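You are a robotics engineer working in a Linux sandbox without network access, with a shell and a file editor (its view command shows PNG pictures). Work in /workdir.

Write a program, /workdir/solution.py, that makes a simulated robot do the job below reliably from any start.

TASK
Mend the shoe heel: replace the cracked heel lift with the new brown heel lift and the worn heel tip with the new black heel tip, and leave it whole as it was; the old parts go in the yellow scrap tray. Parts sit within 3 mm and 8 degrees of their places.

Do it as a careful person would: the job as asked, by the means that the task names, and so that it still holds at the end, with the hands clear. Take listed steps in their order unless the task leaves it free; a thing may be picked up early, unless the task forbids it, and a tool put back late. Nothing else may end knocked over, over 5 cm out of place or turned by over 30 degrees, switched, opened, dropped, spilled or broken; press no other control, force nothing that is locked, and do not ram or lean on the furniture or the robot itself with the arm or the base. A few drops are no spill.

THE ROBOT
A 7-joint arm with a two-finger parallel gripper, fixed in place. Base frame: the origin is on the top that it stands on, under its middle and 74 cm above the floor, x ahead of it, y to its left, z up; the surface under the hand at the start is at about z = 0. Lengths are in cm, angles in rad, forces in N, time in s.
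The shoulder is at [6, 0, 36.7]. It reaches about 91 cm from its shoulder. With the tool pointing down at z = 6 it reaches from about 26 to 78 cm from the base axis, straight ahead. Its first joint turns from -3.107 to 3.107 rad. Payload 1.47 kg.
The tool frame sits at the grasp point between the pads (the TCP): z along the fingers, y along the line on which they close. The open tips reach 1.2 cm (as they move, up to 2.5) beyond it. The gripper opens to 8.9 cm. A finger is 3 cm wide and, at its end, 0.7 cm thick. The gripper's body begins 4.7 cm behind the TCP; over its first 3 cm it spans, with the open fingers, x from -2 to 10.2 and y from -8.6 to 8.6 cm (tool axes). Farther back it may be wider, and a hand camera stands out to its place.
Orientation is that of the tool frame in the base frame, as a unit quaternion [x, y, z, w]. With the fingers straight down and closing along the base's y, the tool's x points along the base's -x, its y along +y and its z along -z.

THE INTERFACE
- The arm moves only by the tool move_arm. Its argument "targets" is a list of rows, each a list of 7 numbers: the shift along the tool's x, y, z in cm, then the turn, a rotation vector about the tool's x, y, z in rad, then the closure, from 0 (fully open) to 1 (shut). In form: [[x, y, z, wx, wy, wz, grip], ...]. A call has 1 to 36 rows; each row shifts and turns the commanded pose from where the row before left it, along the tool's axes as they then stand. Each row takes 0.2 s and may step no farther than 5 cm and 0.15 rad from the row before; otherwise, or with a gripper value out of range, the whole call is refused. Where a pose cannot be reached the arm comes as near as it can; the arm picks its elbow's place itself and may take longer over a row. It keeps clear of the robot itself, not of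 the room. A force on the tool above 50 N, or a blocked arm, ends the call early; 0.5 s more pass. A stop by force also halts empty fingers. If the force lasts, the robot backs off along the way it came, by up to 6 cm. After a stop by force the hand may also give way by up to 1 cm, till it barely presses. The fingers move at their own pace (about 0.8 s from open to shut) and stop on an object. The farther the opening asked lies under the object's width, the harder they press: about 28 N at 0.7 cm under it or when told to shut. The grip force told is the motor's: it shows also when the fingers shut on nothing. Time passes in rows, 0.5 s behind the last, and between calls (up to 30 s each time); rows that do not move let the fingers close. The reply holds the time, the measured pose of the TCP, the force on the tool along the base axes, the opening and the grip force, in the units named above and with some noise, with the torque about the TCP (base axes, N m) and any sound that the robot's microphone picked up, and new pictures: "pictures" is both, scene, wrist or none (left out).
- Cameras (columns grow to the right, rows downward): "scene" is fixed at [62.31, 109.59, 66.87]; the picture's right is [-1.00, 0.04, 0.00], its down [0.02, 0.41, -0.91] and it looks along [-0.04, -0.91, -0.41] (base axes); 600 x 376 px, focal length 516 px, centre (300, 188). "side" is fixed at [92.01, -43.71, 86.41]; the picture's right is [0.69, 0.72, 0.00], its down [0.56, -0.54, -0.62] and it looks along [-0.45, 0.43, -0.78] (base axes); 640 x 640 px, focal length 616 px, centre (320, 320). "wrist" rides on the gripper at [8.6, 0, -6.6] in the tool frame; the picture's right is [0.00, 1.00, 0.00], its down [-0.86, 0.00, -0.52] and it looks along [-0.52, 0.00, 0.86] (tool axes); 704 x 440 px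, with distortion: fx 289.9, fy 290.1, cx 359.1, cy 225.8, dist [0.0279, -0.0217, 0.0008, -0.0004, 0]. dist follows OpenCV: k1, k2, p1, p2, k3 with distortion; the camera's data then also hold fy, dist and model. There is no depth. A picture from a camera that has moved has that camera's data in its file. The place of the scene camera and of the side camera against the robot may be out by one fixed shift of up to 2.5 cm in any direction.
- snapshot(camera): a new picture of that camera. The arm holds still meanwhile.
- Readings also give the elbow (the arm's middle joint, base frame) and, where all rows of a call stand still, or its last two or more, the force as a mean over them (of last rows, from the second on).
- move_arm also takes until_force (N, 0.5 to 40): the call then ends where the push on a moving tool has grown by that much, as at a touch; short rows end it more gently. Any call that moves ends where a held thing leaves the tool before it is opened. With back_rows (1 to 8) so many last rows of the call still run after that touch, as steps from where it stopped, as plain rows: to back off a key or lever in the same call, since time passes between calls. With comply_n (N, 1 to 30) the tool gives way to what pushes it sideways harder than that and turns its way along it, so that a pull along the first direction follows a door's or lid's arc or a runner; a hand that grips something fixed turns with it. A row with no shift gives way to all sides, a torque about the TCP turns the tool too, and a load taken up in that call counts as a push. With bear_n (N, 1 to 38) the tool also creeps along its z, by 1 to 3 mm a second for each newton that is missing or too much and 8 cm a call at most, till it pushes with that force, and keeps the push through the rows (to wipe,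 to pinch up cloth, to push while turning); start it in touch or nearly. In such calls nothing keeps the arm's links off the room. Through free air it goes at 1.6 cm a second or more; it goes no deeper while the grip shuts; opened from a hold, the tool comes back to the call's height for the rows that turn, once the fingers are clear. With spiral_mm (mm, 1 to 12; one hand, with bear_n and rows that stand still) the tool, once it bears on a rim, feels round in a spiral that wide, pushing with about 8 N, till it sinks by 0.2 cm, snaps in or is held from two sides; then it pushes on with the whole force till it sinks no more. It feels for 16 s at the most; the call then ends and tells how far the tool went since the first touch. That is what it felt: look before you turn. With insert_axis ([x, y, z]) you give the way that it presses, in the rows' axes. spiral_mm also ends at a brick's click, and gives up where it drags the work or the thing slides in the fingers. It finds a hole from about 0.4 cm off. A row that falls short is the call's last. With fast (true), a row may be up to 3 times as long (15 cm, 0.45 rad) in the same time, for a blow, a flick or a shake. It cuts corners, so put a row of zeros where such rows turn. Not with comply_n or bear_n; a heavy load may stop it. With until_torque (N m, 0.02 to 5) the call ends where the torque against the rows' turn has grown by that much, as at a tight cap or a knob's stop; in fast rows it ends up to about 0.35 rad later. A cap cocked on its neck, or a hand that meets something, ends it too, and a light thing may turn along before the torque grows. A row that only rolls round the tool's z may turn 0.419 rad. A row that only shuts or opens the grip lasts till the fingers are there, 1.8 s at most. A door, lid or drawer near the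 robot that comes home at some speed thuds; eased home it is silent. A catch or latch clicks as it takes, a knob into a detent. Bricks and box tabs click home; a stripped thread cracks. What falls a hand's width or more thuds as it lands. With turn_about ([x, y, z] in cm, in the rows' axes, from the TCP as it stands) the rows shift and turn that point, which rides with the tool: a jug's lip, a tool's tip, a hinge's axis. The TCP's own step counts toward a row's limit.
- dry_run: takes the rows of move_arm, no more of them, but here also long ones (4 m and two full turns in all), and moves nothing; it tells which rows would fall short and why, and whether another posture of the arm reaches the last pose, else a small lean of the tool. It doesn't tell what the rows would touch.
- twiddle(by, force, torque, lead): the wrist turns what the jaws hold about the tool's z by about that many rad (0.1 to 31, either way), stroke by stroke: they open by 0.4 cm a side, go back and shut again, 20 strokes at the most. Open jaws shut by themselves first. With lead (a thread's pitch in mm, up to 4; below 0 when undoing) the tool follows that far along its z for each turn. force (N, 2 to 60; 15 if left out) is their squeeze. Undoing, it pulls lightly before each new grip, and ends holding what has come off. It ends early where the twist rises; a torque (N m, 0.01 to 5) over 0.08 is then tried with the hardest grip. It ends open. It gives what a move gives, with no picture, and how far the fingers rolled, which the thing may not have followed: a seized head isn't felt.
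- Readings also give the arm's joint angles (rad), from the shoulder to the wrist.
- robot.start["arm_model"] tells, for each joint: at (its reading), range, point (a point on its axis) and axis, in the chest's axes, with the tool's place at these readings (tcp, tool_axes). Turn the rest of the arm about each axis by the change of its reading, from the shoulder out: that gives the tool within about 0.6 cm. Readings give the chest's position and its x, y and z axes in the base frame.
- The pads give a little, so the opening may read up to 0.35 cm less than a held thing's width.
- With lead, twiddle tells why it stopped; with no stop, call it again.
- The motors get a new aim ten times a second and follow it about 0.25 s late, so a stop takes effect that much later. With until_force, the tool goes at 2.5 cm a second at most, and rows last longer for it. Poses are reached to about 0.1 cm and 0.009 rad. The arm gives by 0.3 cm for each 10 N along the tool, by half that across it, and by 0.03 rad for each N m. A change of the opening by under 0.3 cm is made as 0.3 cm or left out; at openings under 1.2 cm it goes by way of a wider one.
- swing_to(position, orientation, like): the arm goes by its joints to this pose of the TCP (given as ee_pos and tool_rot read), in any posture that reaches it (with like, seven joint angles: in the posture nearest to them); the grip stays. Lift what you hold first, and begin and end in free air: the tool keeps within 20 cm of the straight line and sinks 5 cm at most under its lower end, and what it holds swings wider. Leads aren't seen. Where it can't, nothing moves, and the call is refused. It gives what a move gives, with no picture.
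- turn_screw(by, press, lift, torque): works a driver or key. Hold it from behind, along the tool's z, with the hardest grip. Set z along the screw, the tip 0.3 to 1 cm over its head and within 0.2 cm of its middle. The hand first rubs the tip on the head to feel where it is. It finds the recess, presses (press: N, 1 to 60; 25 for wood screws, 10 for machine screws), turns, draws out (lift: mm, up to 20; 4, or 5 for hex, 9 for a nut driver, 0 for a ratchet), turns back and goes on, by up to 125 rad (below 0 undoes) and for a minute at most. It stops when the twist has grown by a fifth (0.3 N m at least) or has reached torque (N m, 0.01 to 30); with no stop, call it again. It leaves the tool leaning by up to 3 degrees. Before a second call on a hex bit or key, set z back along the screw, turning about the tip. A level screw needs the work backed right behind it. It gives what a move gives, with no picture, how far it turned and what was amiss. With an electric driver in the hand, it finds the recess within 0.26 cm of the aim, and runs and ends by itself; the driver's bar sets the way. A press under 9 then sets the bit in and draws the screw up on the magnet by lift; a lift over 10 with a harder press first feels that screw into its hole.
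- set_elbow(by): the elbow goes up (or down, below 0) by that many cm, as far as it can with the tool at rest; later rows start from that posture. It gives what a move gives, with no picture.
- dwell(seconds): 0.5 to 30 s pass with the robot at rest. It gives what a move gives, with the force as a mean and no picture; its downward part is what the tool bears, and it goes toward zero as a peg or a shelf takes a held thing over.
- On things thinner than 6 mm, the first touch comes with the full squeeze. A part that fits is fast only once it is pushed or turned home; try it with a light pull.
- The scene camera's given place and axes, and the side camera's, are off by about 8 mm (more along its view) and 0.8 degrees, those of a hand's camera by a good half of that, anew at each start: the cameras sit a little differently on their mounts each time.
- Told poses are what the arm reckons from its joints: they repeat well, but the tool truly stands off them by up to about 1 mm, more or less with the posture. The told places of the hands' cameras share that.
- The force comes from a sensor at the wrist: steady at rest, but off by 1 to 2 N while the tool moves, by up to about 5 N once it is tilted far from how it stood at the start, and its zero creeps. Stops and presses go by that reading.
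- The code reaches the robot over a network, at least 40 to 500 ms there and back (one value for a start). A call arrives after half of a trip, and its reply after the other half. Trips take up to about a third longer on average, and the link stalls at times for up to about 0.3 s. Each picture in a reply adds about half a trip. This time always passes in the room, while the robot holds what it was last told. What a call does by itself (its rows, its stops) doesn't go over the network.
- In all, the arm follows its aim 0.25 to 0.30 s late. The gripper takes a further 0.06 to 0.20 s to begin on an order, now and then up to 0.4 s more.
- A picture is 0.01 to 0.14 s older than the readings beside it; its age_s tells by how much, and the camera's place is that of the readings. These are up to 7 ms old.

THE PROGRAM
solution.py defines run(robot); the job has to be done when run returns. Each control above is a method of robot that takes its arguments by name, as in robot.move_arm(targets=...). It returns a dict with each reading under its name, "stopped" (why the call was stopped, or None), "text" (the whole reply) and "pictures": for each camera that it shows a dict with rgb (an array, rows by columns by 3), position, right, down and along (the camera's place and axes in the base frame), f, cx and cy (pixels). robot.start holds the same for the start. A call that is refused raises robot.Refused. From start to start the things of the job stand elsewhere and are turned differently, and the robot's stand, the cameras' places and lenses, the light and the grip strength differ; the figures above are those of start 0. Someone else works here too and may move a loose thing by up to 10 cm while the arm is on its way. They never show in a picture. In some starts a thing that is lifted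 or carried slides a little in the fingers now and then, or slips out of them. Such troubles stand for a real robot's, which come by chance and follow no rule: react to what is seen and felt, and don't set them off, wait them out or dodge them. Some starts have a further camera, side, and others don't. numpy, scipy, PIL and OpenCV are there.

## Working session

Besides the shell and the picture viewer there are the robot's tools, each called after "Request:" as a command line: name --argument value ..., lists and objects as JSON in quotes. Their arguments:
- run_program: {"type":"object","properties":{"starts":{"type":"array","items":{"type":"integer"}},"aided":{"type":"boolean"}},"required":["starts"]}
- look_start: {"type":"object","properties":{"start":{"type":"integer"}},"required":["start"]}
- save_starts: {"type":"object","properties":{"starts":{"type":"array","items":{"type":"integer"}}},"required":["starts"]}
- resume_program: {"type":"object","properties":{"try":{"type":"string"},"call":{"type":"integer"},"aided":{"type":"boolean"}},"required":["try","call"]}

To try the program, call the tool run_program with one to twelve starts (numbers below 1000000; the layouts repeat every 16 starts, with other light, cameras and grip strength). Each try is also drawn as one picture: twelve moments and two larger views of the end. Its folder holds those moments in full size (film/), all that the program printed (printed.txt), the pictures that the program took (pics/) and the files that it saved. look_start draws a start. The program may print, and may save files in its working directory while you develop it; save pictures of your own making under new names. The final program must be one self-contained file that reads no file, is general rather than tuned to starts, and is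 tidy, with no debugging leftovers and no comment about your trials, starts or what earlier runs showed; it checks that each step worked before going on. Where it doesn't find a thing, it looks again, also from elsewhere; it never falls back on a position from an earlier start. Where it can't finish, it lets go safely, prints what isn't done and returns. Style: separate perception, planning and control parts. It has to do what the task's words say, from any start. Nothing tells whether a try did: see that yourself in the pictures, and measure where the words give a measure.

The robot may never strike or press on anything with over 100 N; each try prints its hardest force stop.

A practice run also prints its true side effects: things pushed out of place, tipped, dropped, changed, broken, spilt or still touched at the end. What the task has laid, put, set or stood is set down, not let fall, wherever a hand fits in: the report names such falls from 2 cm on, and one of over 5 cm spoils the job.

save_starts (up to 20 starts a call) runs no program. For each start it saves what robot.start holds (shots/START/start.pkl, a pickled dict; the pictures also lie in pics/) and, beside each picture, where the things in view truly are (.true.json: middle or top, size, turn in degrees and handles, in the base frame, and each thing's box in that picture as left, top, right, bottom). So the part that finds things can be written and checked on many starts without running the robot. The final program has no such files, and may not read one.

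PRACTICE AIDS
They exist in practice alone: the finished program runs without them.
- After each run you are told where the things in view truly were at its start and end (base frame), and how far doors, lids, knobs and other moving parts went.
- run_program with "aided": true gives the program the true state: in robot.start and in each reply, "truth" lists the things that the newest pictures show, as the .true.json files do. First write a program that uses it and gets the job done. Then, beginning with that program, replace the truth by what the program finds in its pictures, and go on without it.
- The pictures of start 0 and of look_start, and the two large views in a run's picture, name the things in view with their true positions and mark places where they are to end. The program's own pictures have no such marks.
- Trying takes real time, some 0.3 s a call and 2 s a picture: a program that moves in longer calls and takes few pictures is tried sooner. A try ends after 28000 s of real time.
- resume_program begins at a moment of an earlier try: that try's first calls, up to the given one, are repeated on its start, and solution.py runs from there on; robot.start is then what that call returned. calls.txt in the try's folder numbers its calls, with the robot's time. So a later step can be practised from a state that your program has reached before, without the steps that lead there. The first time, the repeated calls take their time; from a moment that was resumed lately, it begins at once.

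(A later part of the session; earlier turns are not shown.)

```bash
cd /workdir && cat src/p3_fit.py src/p4_room.py
```

```text
def edge_field(view, grid):
    """Colour edges of a view on a level grid: their strength (0 to 1) times the cos and sin of twice
    their normal's direction, the brightness slope along x and y, and where the grid is in sight."""
    step = grid[0, 1, 0] - grid[0, 0, 0]
    image, seen = view.read(view.log, view.project(grid))
    image = cv2.GaussianBlur(image, (0, 0), max(0.1 / step, 0.6))
    dy, dx = np.gradient(image, step, axis=(0, 1))
    xx, yy, xy = (dx * dx).mean(axis=-1), (dy * dy).mean(axis=-1), (dx * dy).mean(axis=-1)
    size = np.sqrt(xx + yy) + 1e-6
    weight = seen / (size * (size + 0.25))
    return weight * (xx - yy), weight * 2 * xy, dx.sum(axis=-1), dy.sum(axis=-1), seen


def find_outlines(views, part, foot, centre, half, yaws=None, step=0.15, count=1):
    """The level poses, with their scores and the best first, at which the part's silhouette lies on
    edges in the views. The part's underside is at the height `foot`."""
    bins = 36
    margin = int(np.ceil(3.8 / step))
    low = level_grid(centre, half + margin * step, step, foot)
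    evidence = np.zeros((bins,) + low.shape[:2], np.float32)
    weight = np.zeros_like(evidence)
    for view in views:
        bottom, top = edge_field(view, low), edge_field(view, low + THICKNESS * UP)
        towards = (view.origin - low).astype(np.float32)
        for k in range(bins):
            angle = 2 * np.pi * k / bins
            side_shows = part.dark & (towards @ heading(angle).astype(np.float32) > 0)
            cos, sin, dx, dy, seen = (np.where(side_shows, b, t) for b, t in zip(bottom, top))
            aligned = cos * np.cos(2 * angle) + sin * np.sin(2 * angle)
            against = part.dark & (dx * np.cos(angle) + dy * np.sin(angle) < 0)
            evidence[k] += np.where(against, 0.25 * aligned, aligned)
            weight[k] += seen
    evidence /= np.maximum(weight, 1)

    size = low.shape[0] - 2 * margin
    best, best_yaw = np.full((size, size), -1.0, np.float32), np.zeros((size, size))
    for yaw in np.radians(np.arange(0, 360, 7.5)) if yaws is None else yaws:
        cells = np.round(part.outline @ about_z(yaw).T / step).astype(int) + margin
        kinds = np.round((part.facing + yaw) * bins / (2 * np.pi)).astype(int) % bins
        score = sum(evidence[k, r:r + size, c:c + size] for k, (c, r, _) in zip(kinds, cells)) / len(cells)
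        best_yaw[score > best] = yaw
        best = np.maximum(best, score)

    found = []
    for _ in range(count):
        row, column = np.unravel_index(best.argmax(), best.shape)
        found.append((np.array([*low[row + margin, column + margin, :2], best_yaw[row, column]]),
                      float(best[row, column])))
        cv2.circle(best, (int(column), int(row)), int(2.5 / step), -1.0, -1)
    return found


@dataclass
class Fit:
    """Where a part is: the middle of its underside, its axes, and how well the pictures agree."""
    foot: np.ndarray
    axes: np.ndarray
    support: float = 0.0        # share of the outline in sight that lies on an edge
    in_sight: float = 0.0       # share of the outline that is in sight

    @property
    def pose(self):
        return np.array([self.foot[0], self.foot[1], np.arctan2(self.axes[1, 0], self.axes[0, 0])])

    @property
    def tilt(self):
        return float(np.arccos(np.clip(self.axes[2, 2], -1, 1)))

    def carry(self, points):
        return np.asarray(points, float) @ self.axes.T + self.foot


def level_fit(pose, foot):
    return Fit(at_height(pose, foot), about_z(pose[2]))


class Outline:
    """A part's predicted outline in one view, and the edges that the picture has across it."""

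    def __init__(self, view, part, fit, mount, span, holes):
        self.view = view
        self.points, normals = part.outline.copy(), np.array([heading(a) for a in part.facing])
        eye = (view.camera(mount)[0] - fit.foot) @ fit.axes
        side_shows = part.dark & (((eye - self.points) * normals).sum(axis=1) > 0)
        self.points[~side_shows, 2] = THICKNESS
        ring = np.array([heading(a) for a in np.arange(8) * np.pi / 4])
        for x in HOLE_PLACES if holes else ():
            self.points = np.r_[self.points, HOLE_RADIUS * ring + (x, 0.0, THICKNESS)]
            normals = np.r_[normals, ring]
        dark_inside = part.dark | (np.arange(len(normals)) >= len(part.outline))

        self.pixels = view.project(fit.carry(self.points), mount)
        ahead, outside = (view.project(fit.carry(self.points + 0.05 * way), mount) - self.pixels
                          for way in (np.cross(UP, normals), normals))
        along = ahead / np.linalg.norm(ahead, axis=1, keepdims=True)
        outside -= along * (outside * along).sum(axis=1, keepdims=True)
        self.across = outside / np.linalg.norm(outside, axis=1, keepdims=True)

        steps = int(max(span * np.linalg.norm(outside, axis=1).max() / 0.05, 2.0) * 2) + 1
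        offsets = np.arange(-steps - 1, steps + 2) / 2
        line = self.pixels[:, None] + offsets[:, None] * self.across[:, None]
        profile = sum(view.read(view.smooth, line + k * along[:, None])[0] for k in (-1.4, 0.0, 1.4)) / 3
        change = profile[:, 2:] - profile[:, :-2]
        self.offsets = offsets[1:-1]
        self.slope = np.linalg.norm(change, axis=-1)
        self.strength = self.slope / (profile[:, 1:-1].mean(axis=-1) + 30)
        self.strength[dark_inside[:, None] & (change.sum(axis=-1) < 0)] *= 0.2
        self.in_sight = view.read(view.smooth, line[:, steps - 3:steps + 6])[1].all(axis=1)

    def shifts(self, fit, mount):
        """How far outward, in pixels, each point moves if the part and the camera stand like this."""
        return ((self.view.project(fit.carry(self.points), mount) - self.pixels) * self.across).sum(axis=1)

    def agreement(self, shifts):
        """For each row of shifts, the summed edge strength that the outline would then lie on."""
        columns = np.clip(np.round(2 * (shifts - self.offsets[0])).astype(int), 0, len(self.offsets) - 1)
        return np.sqrt(self.strength)[np.arange(len(self.points)), columns] @ self.in_sight

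    def edges(self):
        """The offset of the best edge near each point, and whether there is one."""
        inner, offsets = self.slope[:, 1:-1], self.offsets[1:-1]
        peaks = (inner >= self.slope[:, :-2]) & (inner > self.slope[:, 2:])
        merit = peaks * self.strength[:, 1:-1] / (1 + (offsets / 1.5) ** 2)
        rows, pick = np.arange(len(inner)), merit.argmax(axis=1)
        before, at, after = (self.slope[rows, pick + k] for k in range(3))
        offset = offsets[pick] + 0.25 * (before - after) / np.minimum(before - 2 * at + after, -1e-6)
        found = self.in_sight & peaks[rows, pick] & (self.strength[rows, pick + 1] > 0.035)
        return np.where(found, offset, 0.0), found


def settle(views, part, guess, depth, holes):
    """The level pose near a guess at which the part's outline agrees best with the views' edges."""
    heights = np.linspace(-2 * depth, 2 * depth, 2 * int(depth / 0.08) + 1) if depth > 0.08 else [0.0]
    sideways = np.linspace(-0.36, 0.36, 13)
    trials = np.array(list(product(sideways, sideways, heights, np.linspace(-0.1, 0.1, 9))))

    def moved(change):
        return Fit(guess.foot + change[:3], about_z(change[3]) @ guess.axes)

    score = 0.0
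    for view in views:
        outline = Outline(view, part, guess, None, 0.8, holes)
        score += outline.agreement(trials @ [outline.shifts(moved(0.01 * e), None) / 0.01 for e in np.eye(4)])
    return moved(trials[np.argmax(score * (1 - 0.01 * (trials[:, 2] / depth) ** 2))])


def fit_part(views, part, guess, depth, holes=False, tilt=0.0, mount_error=np.zeros(6), sightings=None):
    """Fits the part's outline to the edges in the views. `depth`, `tilt` and `mount_error` tell how
    far off the guess's height and tilt and the hand camera's told place may be; the latter is then
    corrected too. `sightings` are fits to the single views, to begin from where these disagree."""
    spread = np.r_[1.0, 1.0, depth, tilt, tilt, 0.2, mount_error]
    free = spread > 0
    mount = views[0].mount

    def unpack(values):
        change = np.zeros(12)
        change[free] = values * spread[free]
        fit = Fit(guess.foot + change[:3], Rotation.from_rotvec(change[3:6]).as_matrix() @ guess.axes)
        return fit, mount + change[6:]

    def misses(values):
        fit, trial = unpack(values)
        return np.concatenate([outline.shifts(fit, trial) for outline in outlines]) - offsets

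    values = np.zeros(free.sum())
    starts, trial = sightings or [settle(views, part, guess, depth, holes)] * len(views), mount
    for softness in ((1000.0, 2.0, 1.0), (1.0, 0.7), (0.7, 0.5)):
        outlines = [Outline(view, part, start, trial, 0.1, holes) for view, start in zip(views, starts)]
        offsets, found = map(np.concatenate, zip(*(outline.edges() for outline in outlines)))
        for soft in softness:
            weights = found / np.sqrt(1 + (misses(values) / soft) ** 2)
            values = least_squares(lambda v: np.r_[weights * misses(v), v], values, method="lm").x
        fit, trial = unpack(values)
        starts = [fit] * len(views)
    in_sight = np.concatenate([outline.in_sight for outline in outlines])
    fit.support = float((found & (np.abs(misses(values)) < 1.0)).sum() / max(in_sight.sum(), 1))
    fit.in_sight = float(in_sight.mean())
    mount[:] = trial
    return fit


def appearance(view, fit, table):
    """A part's top against the table: brightness, redness, yellowness, how much lighter the place of
    wear is, and how strongly the places of the holes stand out. None if it is not in sight."""
    face = level_grid((0.0, 0.0), 2.0, 0.1, THICKNESS).reshape(-1, 3)
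    face = face[np.hypot(np.maximum(face[:, 0], 0.0), face[:, 1]) < 1.9]
    colour, seen = view.colour_at(fit.carry(face))
    if seen.mean() < 0.8:
        return None
    light = colour[:, 0]
    wear = np.median(light[np.hypot(face[:, 0] - 1.0, face[:, 1]) < 0.9]) - np.median(light[face[:, 0] < -0.6])
    holes = []
    for x in HOLE_PLACES:
        radius = np.hypot(face[:, 0] - x, face[:, 1])
        rim = np.median(light[(radius > 0.45) & (radius < 0.7)])
        holes.append(np.percentile(np.abs(light[radius < 0.3] - rim), 80))
    return np.array([*(np.median(colour[seen], axis=0) - table), wear, np.mean(holes)])


def identify(views, fit, table):
    """Which part shows at a fitted place, or None."""
    looks = [look for look in (appearance(view, fit, table) for view in views) if look is not None]
    if not looks:
        return None
    light, red, yellow, wear, holes = np.median(looks, axis=0)
    if red > 0.15 and yellow < red + 0.02 and light < -0.25:
        return BROWN
    if abs(red) > 0.12 or abs(yellow) > 0.3:
        return None
    if wear > 0.3:
        return WORN
    if yellow > 0.02 and light > -0.55 and holes > 0.15:
        return CREAM
    if yellow < 0.02 and light < -0.2:
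        return CRACKED if holes > 0.2 else BLACK
    return None


def find_parts(views, table, centre, half):
    """The loose parts that lie level on the table or in the tray near a point, as {part: fit}."""
    found = {}
    for pose, score in find_outlines(views, CREAM, 0.1, centre, half, step=0.2 if half > 15 else 0.15, count=7):
        if score < 0.35:
            break
        fit = fit_part(views, CREAM, level_fit(pose, 0.1), (0.4, 0.4, 0.15, 0, 0, 0.2))
        part = identify(views, fit, table)
        if part is not None and part not in found:
            fit = fit_part(views, part, level_fit(fit.pose, 0.1), (0.3, 0.3, 0.15, 0, 0, 0.1), part.has_holes)
            if fit.support > 0.65:
                found[part] = fit
    return found


def find_heel_tip(view, rough):
    """The worn tip in one view from a camera whose place is not yet corrected, or None."""
    yaws = rough[2] + np.radians(np.arange(-15, 16, 3))
    trials = [(find_outlines([view], WORN, foot, rough, 3.0, yaws, step=0.1)[0], foot)
              for foot in HEEL_TOP - THICKNESS + np.linspace(-1.2, 1.2, 7)]
    (pose, score), foot = max(trials, key=lambda trial: trial[0][1])
    fit = fit_part([view], WORN, level_fit(pose, foot), 0.25)
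    return fit if score > 0.55 and fit.support > 0.65 else None


def calibrate(views, sightings, top):
    """Corrects the hand camera's place from views of the worn tip, and gives the tip's fit."""
    views[0].mount[:] = 0.0
    return fit_part(views, WORN, level_fit(sightings[0].pose, top - THICKNESS), 0.03,
                    mount_error=(0.3, 0.3, 0.4, 0.006, 0.006, 0.006), sightings=sightings)


def find_near(view, part, expected, half, depth, holes):
    """The part in one view, within `half` cm of where it is expected; `depth` is the height's play."""
    yaws = expected.pose[2] + np.radians(np.arange(-18, 19, 3))
    pose, _ = find_outlines([view], part, expected.foot[2], expected.foot, half, yaws, step=0.08)[0]
    return fit_part([view], part, level_fit(pose, expected.foot[2]), depth, holes)


def hide_shoe(view, heel):
    for start, end in zip(SHOE[:-1], SHOE[1:]):
        view.hide(place([(x, side * (half + 0.2), z) for x, half, *heights in (start, end)
                         for side in (1, -1) for z in heights], heel))
    view.hide(place(np.r_[BROWN.outline + 9 * UP, BROWN.outline + HEEL_TOP * UP], heel))


def stereo_points(views):
    """Points of the room, triangulated from features that two views share."""
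    sift = cv2.SIFT_create(contrastThreshold=0.02)
    features = [sift.detectAndCompute(cv2.cvtColor(view.rgb, cv2.COLOR_RGB2GRAY), view.clear) for view in views]
    points = [np.zeros((0, 3))]
    for i, j in combinations(range(len(views)), 2):
        (keys_i, codes_i), (keys_j, codes_j) = features[i], features[j]
        base = views[j].origin - views[i].origin
        if min(len(keys_i), len(keys_j)) < 2 or np.linalg.norm(base) < 5:
            continue
        pairs = [first for first, second in cv2.BFMatcher().knnMatch(codes_i, codes_j, k=2)
                 if first.distance < 0.75 * second.distance]
        if not pairs:
            continue
        a = views[i].rays([keys_i[pair.queryIdx].pt for pair in pairs])
        b = views[j].rays([keys_j[pair.trainIdx].pt for pair in pairs])
        normal = np.cross(a, b)
        sine = np.maximum(np.linalg.norm(normal, axis=1), 1e-6)
        along_a = (np.cross(base, b) * normal).sum(axis=1) / sine ** 2
        along_b = (np.cross(base, a) * normal).sum(axis=1) / sine ** 2
        good = (np.abs(normal @ base) / sine < 0.3) & (sine > 0.05) & (np.minimum(along_a, along_b) > 10)
        points.append((views[i].origin + along_a[:, None] * a)[good])
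    return np.concatenate(points)


def find_board(views, heel):
    """Points that cover the largest flat thing standing on the table, such as the leaflet."""
    points = stereo_points(views)
    local = unplace(points, heel)
    on_shoe = (np.abs(local[:, 1]) < 6) & (np.abs(local[:, 0] + 10) < 15)
    points = points[(points[:, 2] > 2) & (points[:, 2] < 32) & ~on_shoe & (np.hypot(*points[:, :2].T) > 22)]
    best = np.zeros((0, 3))
    if len(points) >= 3:
        for a, b, c in points[np.random.default_rng(0).integers(len(points), size=(500, 3))]:
            normal = np.cross(b - a, c - a)
            size = np.linalg.norm(normal)
            if size > 10 and abs(normal[2]) < 0.85 * size:
                near = points[np.abs((points - a) @ normal) < 0.6 * size]
                best = max(best, near, key=len)
    if len(best) < 12:
        return np.zeros((0, 3))
    middle = np.median(best, axis=0)
    best = best[np.linalg.norm(best - middle, axis=1) < 30]
    normal = np.linalg.svd(best - best.mean(axis=0), full_matrices=False)[2][2]
    sideways = np.cross(UP, normal) / np.hypot(*normal[:2])
    upward = np.cross(normal, sideways)
    across, height = (best - middle) @ sideways, best[:, 2]
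    u, z = np.meshgrid(np.arange(across.min() - 3, across.max() + 3.5), np.arange(0, max(height.max() + 3, 27)))
    return middle + np.outer(u, sideways) + np.outer((z - middle[2]) / upward[2], upward)


def bare_table(views, table, centre):
    """A level grid round a point, and how far each of its points lies within bare table top."""
    step = 0.5
    grid = level_grid(centre, 40.0, step, 0.0)
    votes, count = np.zeros(grid.shape[:2]), np.zeros(grid.shape[:2])
    for view in views:
        colour, seen = view.colour_at(grid)
        tint = colour - table
        votes += seen & (np.hypot(tint[..., 1], tint[..., 2]) < 0.075) & (tint[..., 0] > -0.6)
        count += seen
    bare = ((votes >= 2) & (votes > 0.7 * count)).astype(np.uint8)
    _, labels = cv2.connectedComponents(bare)
    around = labels[(np.linalg.norm(grid - at_height(centre, 0.0), axis=-1) < 18) & (bare > 0)]
    joined = labels == (np.bincount(around).argmax() if len(around) else -1)
    return grid, step * cv2.distanceTransform(np.pad(joined, 1).astype(np.uint8), cv2.DIST_L2, 5)[1:-1, 1:-1]
```

```bash
cd /workdir && cat src/p5_plan.py src/p6_arm.py
```

```text
# ==================================================================================================
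# Planning
# ==================================================================================================

TRAVEL_HEIGHT = 19.0            # of the TCP: a held part clears the shoe
SURVEY_HEIGHT = 36.0
TIP_GAP = 0.15                  # between the fingertips and what the gripped part lies on
GRIP_SHIFT = 0.7                # the pads sit this far towards the flat end, on the straight sides


@dataclass
class Hand:
    """A pose of the tool, and the opening that goes with it."""
    tcp: np.ndarray
    yaw: float
    lean: float = 0.0
    opening: float = FULL_OPENING

    @property
    def axes(self):
        return tool_axes(self.yaw, self.lean)

    def backed(self, rise):
        """Drawn back along the fingers until it stands `rise` higher."""
        return Hand(self.tcp - self.axes[:, 2] * rise / np.cos(self.lean), self.yaw, self.lean, self.opening)

    def raised_to(self, z):
        return self.backed(z - self.tcp[2])

    def tip_height(self, opening):
        """Height of the fingertips' lowest corner."""
        return self.tcp[2] - finger_reach(opening) * np.cos(self.lean) - 1.5 * abs(np.sin(self.lean))


@dataclass
class Grip:
    """A held part: its fit in the tool's axes, and whether it is held the way it goes on the heel."""
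    part: Part
    foot: np.ndarray
    axes: np.ndarray
    square: bool

    @classmethod
    def of(cls, part, fit, tcp, axes, square):
        return cls(part, (fit.foot - tcp) @ axes, axes.T @ fit.axes, square)

    def fit(self, tcp, axes):
        return Fit(tcp + axes @ self.foot, axes @ self.axes)

    def hand_for(self, pose, foot, lean, opening):
        """The tool pose that brings the part to a level pose with its underside at `foot`."""
        yaw = pose[2] - self.fit(np.zeros(3), tool_axes(0.0, lean)).pose[2]
        return Hand(at_height(pose, foot) - tool_axes(yaw, lean) @ self.foot, yaw, lean, opening)


def shoe_points(heel):
    points = []
    for x in np.arange(SHOE[0, 0], SHOE[-1, 0], 0.5):
        half, top, under = shoe_profile(x)
        points += [(x, y, top) for y in np.linspace(-half, half, 9)]
        points += [(x, y, z) for y in (-half, half) for z in np.arange(under, top, 0.8)]
    points += [(x, y, z) for x, y, _ in BROWN.outline for z in np.linspace(10.0, HEEL_TOP, 5)]
    start, end, half, height = PLATE
    points += list(product(np.linspace(start, end, 29), np.linspace(-half, half, 20), [height]))
    points += [((start + end) / 2, 0.0, z) + 2.6 * heading(a) for a in np.arange(0, 6.2, 0.3) for z in range(1, 6)]
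    return place(points, heel)


def tray_points(tray):
    x, y = TRAY_HALF
    rim = [(u, side * y) for u in np.linspace(-x, x, 27) for side in (1, -1)]
    rim += [(side * x, v) for v in np.linspace(-y, y, 35) for side in (1, -1)]
    return place([(u, v, z) for u, v in rim for z in (1.0, TRAY_RIM)], tray)


def part_points(part, fit):
    return fit.carry(np.r_[part.outline, 0.5 * part.outline[::3]] + THICKNESS * UP)


def clearance(hand, obstacles):
    """Least gap between the obstacles (rows of x, y, z and margin) and the space that the gripper
    sweeps as it comes along its fingers to the pose."""
    inner, reach = hand.opening / 2, finger_reach(hand.opening - 1.2)
    # Boxes in the tool's axes, open to the back: x from, x to, |y| from, |y| to, front.
    boxes = np.array([(-1.5, 1.5, inner - 0.6, inner + 0.75, reach),
                      (-1.5, 1.5, inner - 0.6, inner + 1.35, reach - 1.0),
                      (-1.5, 1.5, -1.0, inner + 1.8, -1.5),
                      (-1.2, 1.2, -1.0, inner + 3.2, -3.0),
                      (-1.2, 1.2, -1.0, min(inner + 4.7, 8.7), -4.3),
                      (-2.4, 2.4, -1.0, 5.1, -4.6),
                      (-3.2, 3.2, -1.0, 5.1, -7.5),
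                      (-3.8, 3.8, -1.0, 5.1, -11.5),
                      (-5.7, 0.0, -1.6, 1.6, -7.9),
                      (7.2, 11.2, -1.4, 1.4, -6.3),
                      (0.0, 7.2, -1.4, 1.4, -8.5),
                      (-5.5, 5.5, -5.5, 5.5, -15.0),
                      (-12.0, 12.0, -12.0, 12.0, -20.0)], np.float32)[:, :, None]
    near = obstacles[np.hypot(*(obstacles[:, :2] - hand.tcp[:2]).T) < 16 + obstacles[:, 2] / 2]
    x, y, z = ((near[:, :3] - hand.tcp) @ hand.axes).T.astype(np.float32)
    y = np.abs(y)
    gaps = np.stack([np.maximum(boxes[:, 0] - x, x - boxes[:, 1]), np.maximum(boxes[:, 2] - y, y - boxes[:, 3]),
                     z - boxes[:, 4]])
    distance = np.sqrt((np.maximum(gaps, 0) ** 2).sum(axis=0)) + np.minimum(gaps.max(axis=0), 0)
    return float(np.min(distance - near[:, 3], initial=10.0))


def spare_reach(hand):
    """How much farther the arm could stretch at this pose."""
    fingers = hand.axes[:, 2]
    wrist = hand.tcp - 24.7 * fingers - SHOULDER
    outward = wrist - (wrist @ fingers) * fingers
    return 64.9 - np.linalg.norm(wrist - 7.6 * outward / np.linalg.norm(outward))


def reachable(hand):
    return (min(spare_reach(hand), spare_reach(hand.backed(4.0))) > 0.7 and np.hypot(*hand.tcp[:2]) > 28
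            and abs(wrap(bearing(hand.tcp) - hand.yaw)) < 2.95)


def within_reach(hand):
    """The pose itself, or the nearest one towards the shoulder or away from it that the arm reaches."""
    outward = heading(bearing(hand.tcp))
    hand = Hand(hand.tcp + outward * max(30.0 - np.hypot(*hand.tcp[:2]), 0.0), hand.yaw, hand.lean, hand.opening)
    while spare_reach(hand) < 1.5:
        hand.tcp = hand.tcp - 0.5 * outward
    return hand


def square_grasp(part, fit):
    """Across the part's width with the camera at its flat end: the grip that suits the heel."""
    yaw = fit.pose[2] + np.pi
    height = TIP_GAP + finger_reach(part.width)
    return Hand(fit.foot + GRIP_SHIFT * heading(yaw) + height * UP, yaw, 0.0, part.width + 1.2)


def other_grasps(part, fit):
    """Pinches from all round, upright and leaning, each with a cost for being less sure."""
    outline = part.outline @ fit.axes.T
    for turn, lean, slide in product(range(0, 360, 10), (0, 10, -10, 20, -20, 30, -30), (0.0, 0.5, -0.5)):
        yaw = fit.pose[2] + np.radians(turn)
        along, across = outline @ heading(yaw), outline @ heading(yaw + np.pi / 2)
        under_pads = across[np.abs(along - slide) < 2.0]
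        width = np.ptp(under_pads)
        pinch = fit.foot + slide * heading(yaw) + (under_pads.max() - width / 2) * heading(yaw + np.pi / 2)
        hand = Hand(pinch, yaw, np.radians(lean), width + 1.0)
        hand.tcp = pinch - hand.axes @ (-lean / 35, 0.0, finger_reach(width))
        hand.tcp[2] += fit.foot[2] + TIP_GAP - hand.tip_height(width)
        yield hand, 0.02 * abs(lean) + abs(slide) * (0.2 + abs(lean) / 60) + 0.3 * abs(np.sin(2 * np.radians(turn)))


def plan_grasp(part, fit, obstacles, want_square):
    """A grasp of a loose part and whether it is the square one; (None, False) if there is none."""
    square = square_grasp(part, fit)
    if reachable(square) and clearance(square, obstacles) > (0.25 if want_square else 0.8):
        return square, True
    rated = [(min(gap, 1.0) - cost, hand) for hand, cost in other_grasps(part, fit)
             if reachable(hand) and (gap := clearance(hand, obstacles)) > -0.1]
    return (max(rated, key=lambda entry: entry[0])[1] if rated else None), False


def plan_parking(grip, hand, bare, obstacles, heel):
    """The tool pose that lays the held part on bare table, where it can be gripped squarely again."""
    grid, depth = (array[::4, ::4] for array in bare)
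    spots, depth = grid[depth > 4.0], depth[depth > 4.0]
    room = cKDTree(obstacles[:, :2]).query(spots[:, :2])[0]
    radius = np.hypot(*spots[:, :2].T)
    merit = (np.minimum(depth, 9.0) + np.minimum(room, 10.0) - 0.12 * np.hypot(*(spots[:, :2] - heel[:2]).T)
             - 100 * ((radius < 35) | (radius > 70) | (room < 4.0)))
    rated = []
    for k in np.argsort(-merit)[:25]:
        for yaw in bearing(spots[k]) + np.radians(np.arange(45, 316, 45)):
            pose = np.array([*spots[k, :2], yaw])
            hands = grip.hand_for(pose, 0.0, hand.lean, hand.opening), square_grasp(grip.part, level_fit(pose, 0.0))
            if merit[k] > -50 and all(map(reachable, hands)):
                gap = min(clearance(h, obstacles) for h in hands)
                if gap > 0.5:
                    rated.append((merit[k] + min(gap, 4.0) - 0.3 * abs(wrap(hands[0].yaw - hand.yaw)), hands[0]))
    return max(rated, key=lambda entry: entry[0])[1] if rated else None


def plan_scrapping(grip, hand, tray, obstacles, contents):
    """The tool pose that lays the held part on the tray's floor, beside what lies there already."""
    rated = []
    for along, turn in product((-3.6, -1.8, 0.0, 1.8, 3.6), range(0, 360, 15)):
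        spot = place([0.0, along, 0.0], tray)
        target = grip.hand_for([*spot[:2], tray[2] + np.radians(turn)], TRAY_FLOOR, hand.lean, hand.opening)
        if reachable(target):
            apart = min([np.hypot(*(spot - fit.foot)[:2]) - 6.0 for fit in contents], default=abs(along) - 3.0)
            gap = clearance(target, obstacles)
            if gap > -0.2:
                rated.append((min(gap, 1.2) + min(apart, 0.6) - 0.05 * abs(wrap(target.yaw - hand.yaw)), target))
    return max(rated, key=lambda entry: entry[0])[1] if rated else None


def survey_poses(centre):
    """Two stereo pairs of views that look at a point of the table from opposite sides."""
    outward = bearing(centre)
    return [within_reach(Hand(at_height(centre, SURVEY_HEIGHT) + back * heading(yaw) + out * heading(outward), yaw))
            for yaw in (outward - np.pi / 2, outward + np.pi / 2) for back, out in ((10, -4), (2, 4))]


def viewing_pose(point, heel, height, turn=0.0):
    """Above a point of the table, with the camera on the side away from the shoe."""
    x = np.clip(unplace(at_height(point, 0.0), heel)[0], SHOE[0, 0] + 4, 0.0)
    away = at_height(point, 0.0) - place([x, 0.0, 0.0], heel)
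    outward = bearing(point)
    yaw = outward + np.clip(wrap(np.arctan2(away[1], away[0]) + turn - outward), -2.7, 2.7)
    return within_reach(Hand(at_height(point, height) + heading(yaw), yaw))


# ==================================================================================================
# Control
# ==================================================================================================

class Dropped(Exception):
    """The held part has left the fingers."""


class Arm:
    """Moves the tool through poses in the base frame, and notices when a held part is lost."""

    def __init__(self, robot):
        self.robot = robot
        self.mount = np.zeros(6)
        self.grip = None
        self._read(robot.start)
        self.aim, self.aim_axes = self.tcp.copy(), self.axes.copy()
        self.closure = float(np.clip(1 - self.opening / FULL_OPENING, 0, 1))

    def _read(self, reply):
        self.tcp = np.array(reply["ee_pos"], float)
        self.axes = Rotation.from_quat(reply["tool_rot"]).as_matrix()
        self.force = np.array(reply["wrist_force"], float)
        self.opening = float(reply["opening"])
        self.roll = float(reply["joint angles"][-1])
        self.stopped = reply.get("stopped")
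        self.heard = " ".join(line for line in reply.get("text", "").splitlines() if line.startswith("heard"))

    @property
    def hand(self):
        """The commanded pose."""
        closing, fingers = self.aim_axes[:, 1], self.aim_axes[:, 2]
        yaw = np.arctan2(closing[0], -closing[1])
        return Hand(self.aim.copy(), yaw, np.arctan2(fingers @ heading(yaw), -fingers[2]), self.opening)

    def _send(self, rows, guard=None):
        """Runs rows of shift and turn, and keeps track of the commanded pose."""
        start = self.aim.copy()
        options = {} if guard is None else {"until_force": float(guard)}
        self._read(self.robot.move_arm(targets=[[*map(float, row), self.closure] for row in rows], **options))
        for row in rows:
            self.aim = self.aim + self.aim_axes @ row[:3]
            self.aim_axes = self.aim_axes @ Rotation.from_rotvec(row[3:]).as_matrix()
        way = self.aim - start
        if self.stopped and "on the row" in self.stopped and way @ way > 1e-9:
            self.aim = start + way * ((self.tcp - start) @ way) / (way @ way)
        elif self.stopped:
            self.aim, self.aim_axes = self.tcp.copy(), self.axes.copy()
        if np.linalg.norm(self.force) < 2.5:
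            lag = self.tcp - self.aim
            self.aim += lag - np.clip(lag, -0.09, 0.09)
            lag = Rotation.from_matrix(self.axes @ self.aim_axes.T).as_rotvec()
            self.aim_axes = Rotation.from_rotvec(lag - np.clip(lag, -0.007, 0.007)).as_matrix() @ self.aim_axes
        if self.grip and (self.opening < self.held_width - 0.9 or "left the tool" in (self.stopped or "")):
            raise Dropped

    def move(self, target, step=3.0, guard=None):
        """Goes straight to a pose, turning the way that the last joint allows. False if stopped."""
        now = self.hand
        roll = self.roll + wrap(bearing(now.tcp) - now.yaw - self.roll)
        turn = wrap(bearing(target.tcp) - bearing(now.tcp)) - (wrap(bearing(target.tcp) - target.yaw) - roll)
        if abs(wrap(turn)) < 0.3:
            turn = wrap(turn)
        swing = np.hypot(turn, target.lean - now.lean)
        count = max(1, int(np.ceil(max(np.linalg.norm(target.tcp - now.tcp) / step, swing / 0.13) - 1e-6)))
        rows, axes = [], self.aim_axes
        for share in np.arange(1, count + 1) / count:
            ahead = tool_axes(now.yaw + share * turn, now.lean + share * (target.lean - now.lean))
            rows.append(np.r_[(target.tcp - now.tcp) @ axes / count, Rotation.from_matrix(axes.T @ ahead).as_rotvec()])
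            axes = ahead
        rows.append(np.zeros(6))
        for first in range(0, len(rows), 36):
            self._send(rows[first:first + 36], guard)
            if self.stopped:
                return False
        return True

    def shift(self, offset, step=3.0, guard=None):
        hand = self.hand
        return self.move(Hand(hand.tcp + offset, hand.yaw, hand.lean), step, guard)

    def rise(self, height=TRAVEL_HEIGHT):
        """Draws back along the fingers, if the tool is lower than the height."""
        if self.aim[2] < height - 0.3:
            self.move(self.hand.raised_to(height), step=2.0)

    def travel(self, target):
        """Goes over everything on the table to a pose, and comes down on it along the fingers,
        feeling for anything in the way. False if it did not get there."""
        self.rise()
        above = target if target.tcp[2] >= TRAVEL_HEIGHT else within_reach(target.raised_to(TRAVEL_HEIGHT))
        arrived = self.move(above) and (above is target or self.move(target, step=0.5, guard=7.0))
        return arrived and np.linalg.norm(self.tcp - target.tcp) < 0.35

    def lower(self, distance, guard):
        """Sinks gently until something is touched. False if nothing is within the distance."""
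        return not self.shift(-distance * UP, step=0.1, guard=guard)

    def open(self, width):
        self.grip = None
        self.closure = float(np.clip(1 - width / FULL_OPENING, 0, 1))
        self._send([np.zeros(6)] * 2)

    def shut(self):
        self.open(0.0)

    def hold(self, grip):
        self.grip, self.held_width = grip, self.opening

    def touch(self, point, yaw):
        """The height of a surface near a point, felt with the shut fingers; None if none is felt."""
        self.shut()
        reach = finger_reach(0.0)
        if not (self.travel(Hand(point + (reach + 1.2) * UP, yaw)) and self.lower(2.4, guard=3.0)):
            return None
        return self.tcp[2] - reach

    def strain(self, sign, limit, sound):
        """Pulls up (sign 1) or presses down (-1) harder step by step, giving way to side forces,
        until the sound is heard or the force falls away. False if the limit comes first."""
        start, peak = self.aim[2], 0.0
        while abs(self.aim[2] - start) < 3.5:
            load = -sign * self.force[2]
            if load > limit:
                return False
            if peak > 6.0 and load < 0.4 * peak or sign > 0 and load < 3.0 and self.tcp[2] - start > 0.7:
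                return True
            peak = max(peak, load)
            aside = np.clip(self.force / 60, -0.15, 0.15) * (np.abs(self.force) > 2.0) * (1, 1, 0)
            finished = self.shift(aside + sign * (0.2 if load < limit - 8 else 0.1) * UP)
            if sound in self.heard:
                return True
            if not finished:
                return False
        return False

    def look(self):
        """A picture from the hand camera, with the fingers marked as hiding what is behind them."""
        view = View(self.robot.snapshot(camera="wrist")["pictures"]["wrist"], self.mount)
        view.hide_fingers(self.tcp, self.axes, self.opening, 0.15 if self.mount.any() else 0.5)
        return view
```

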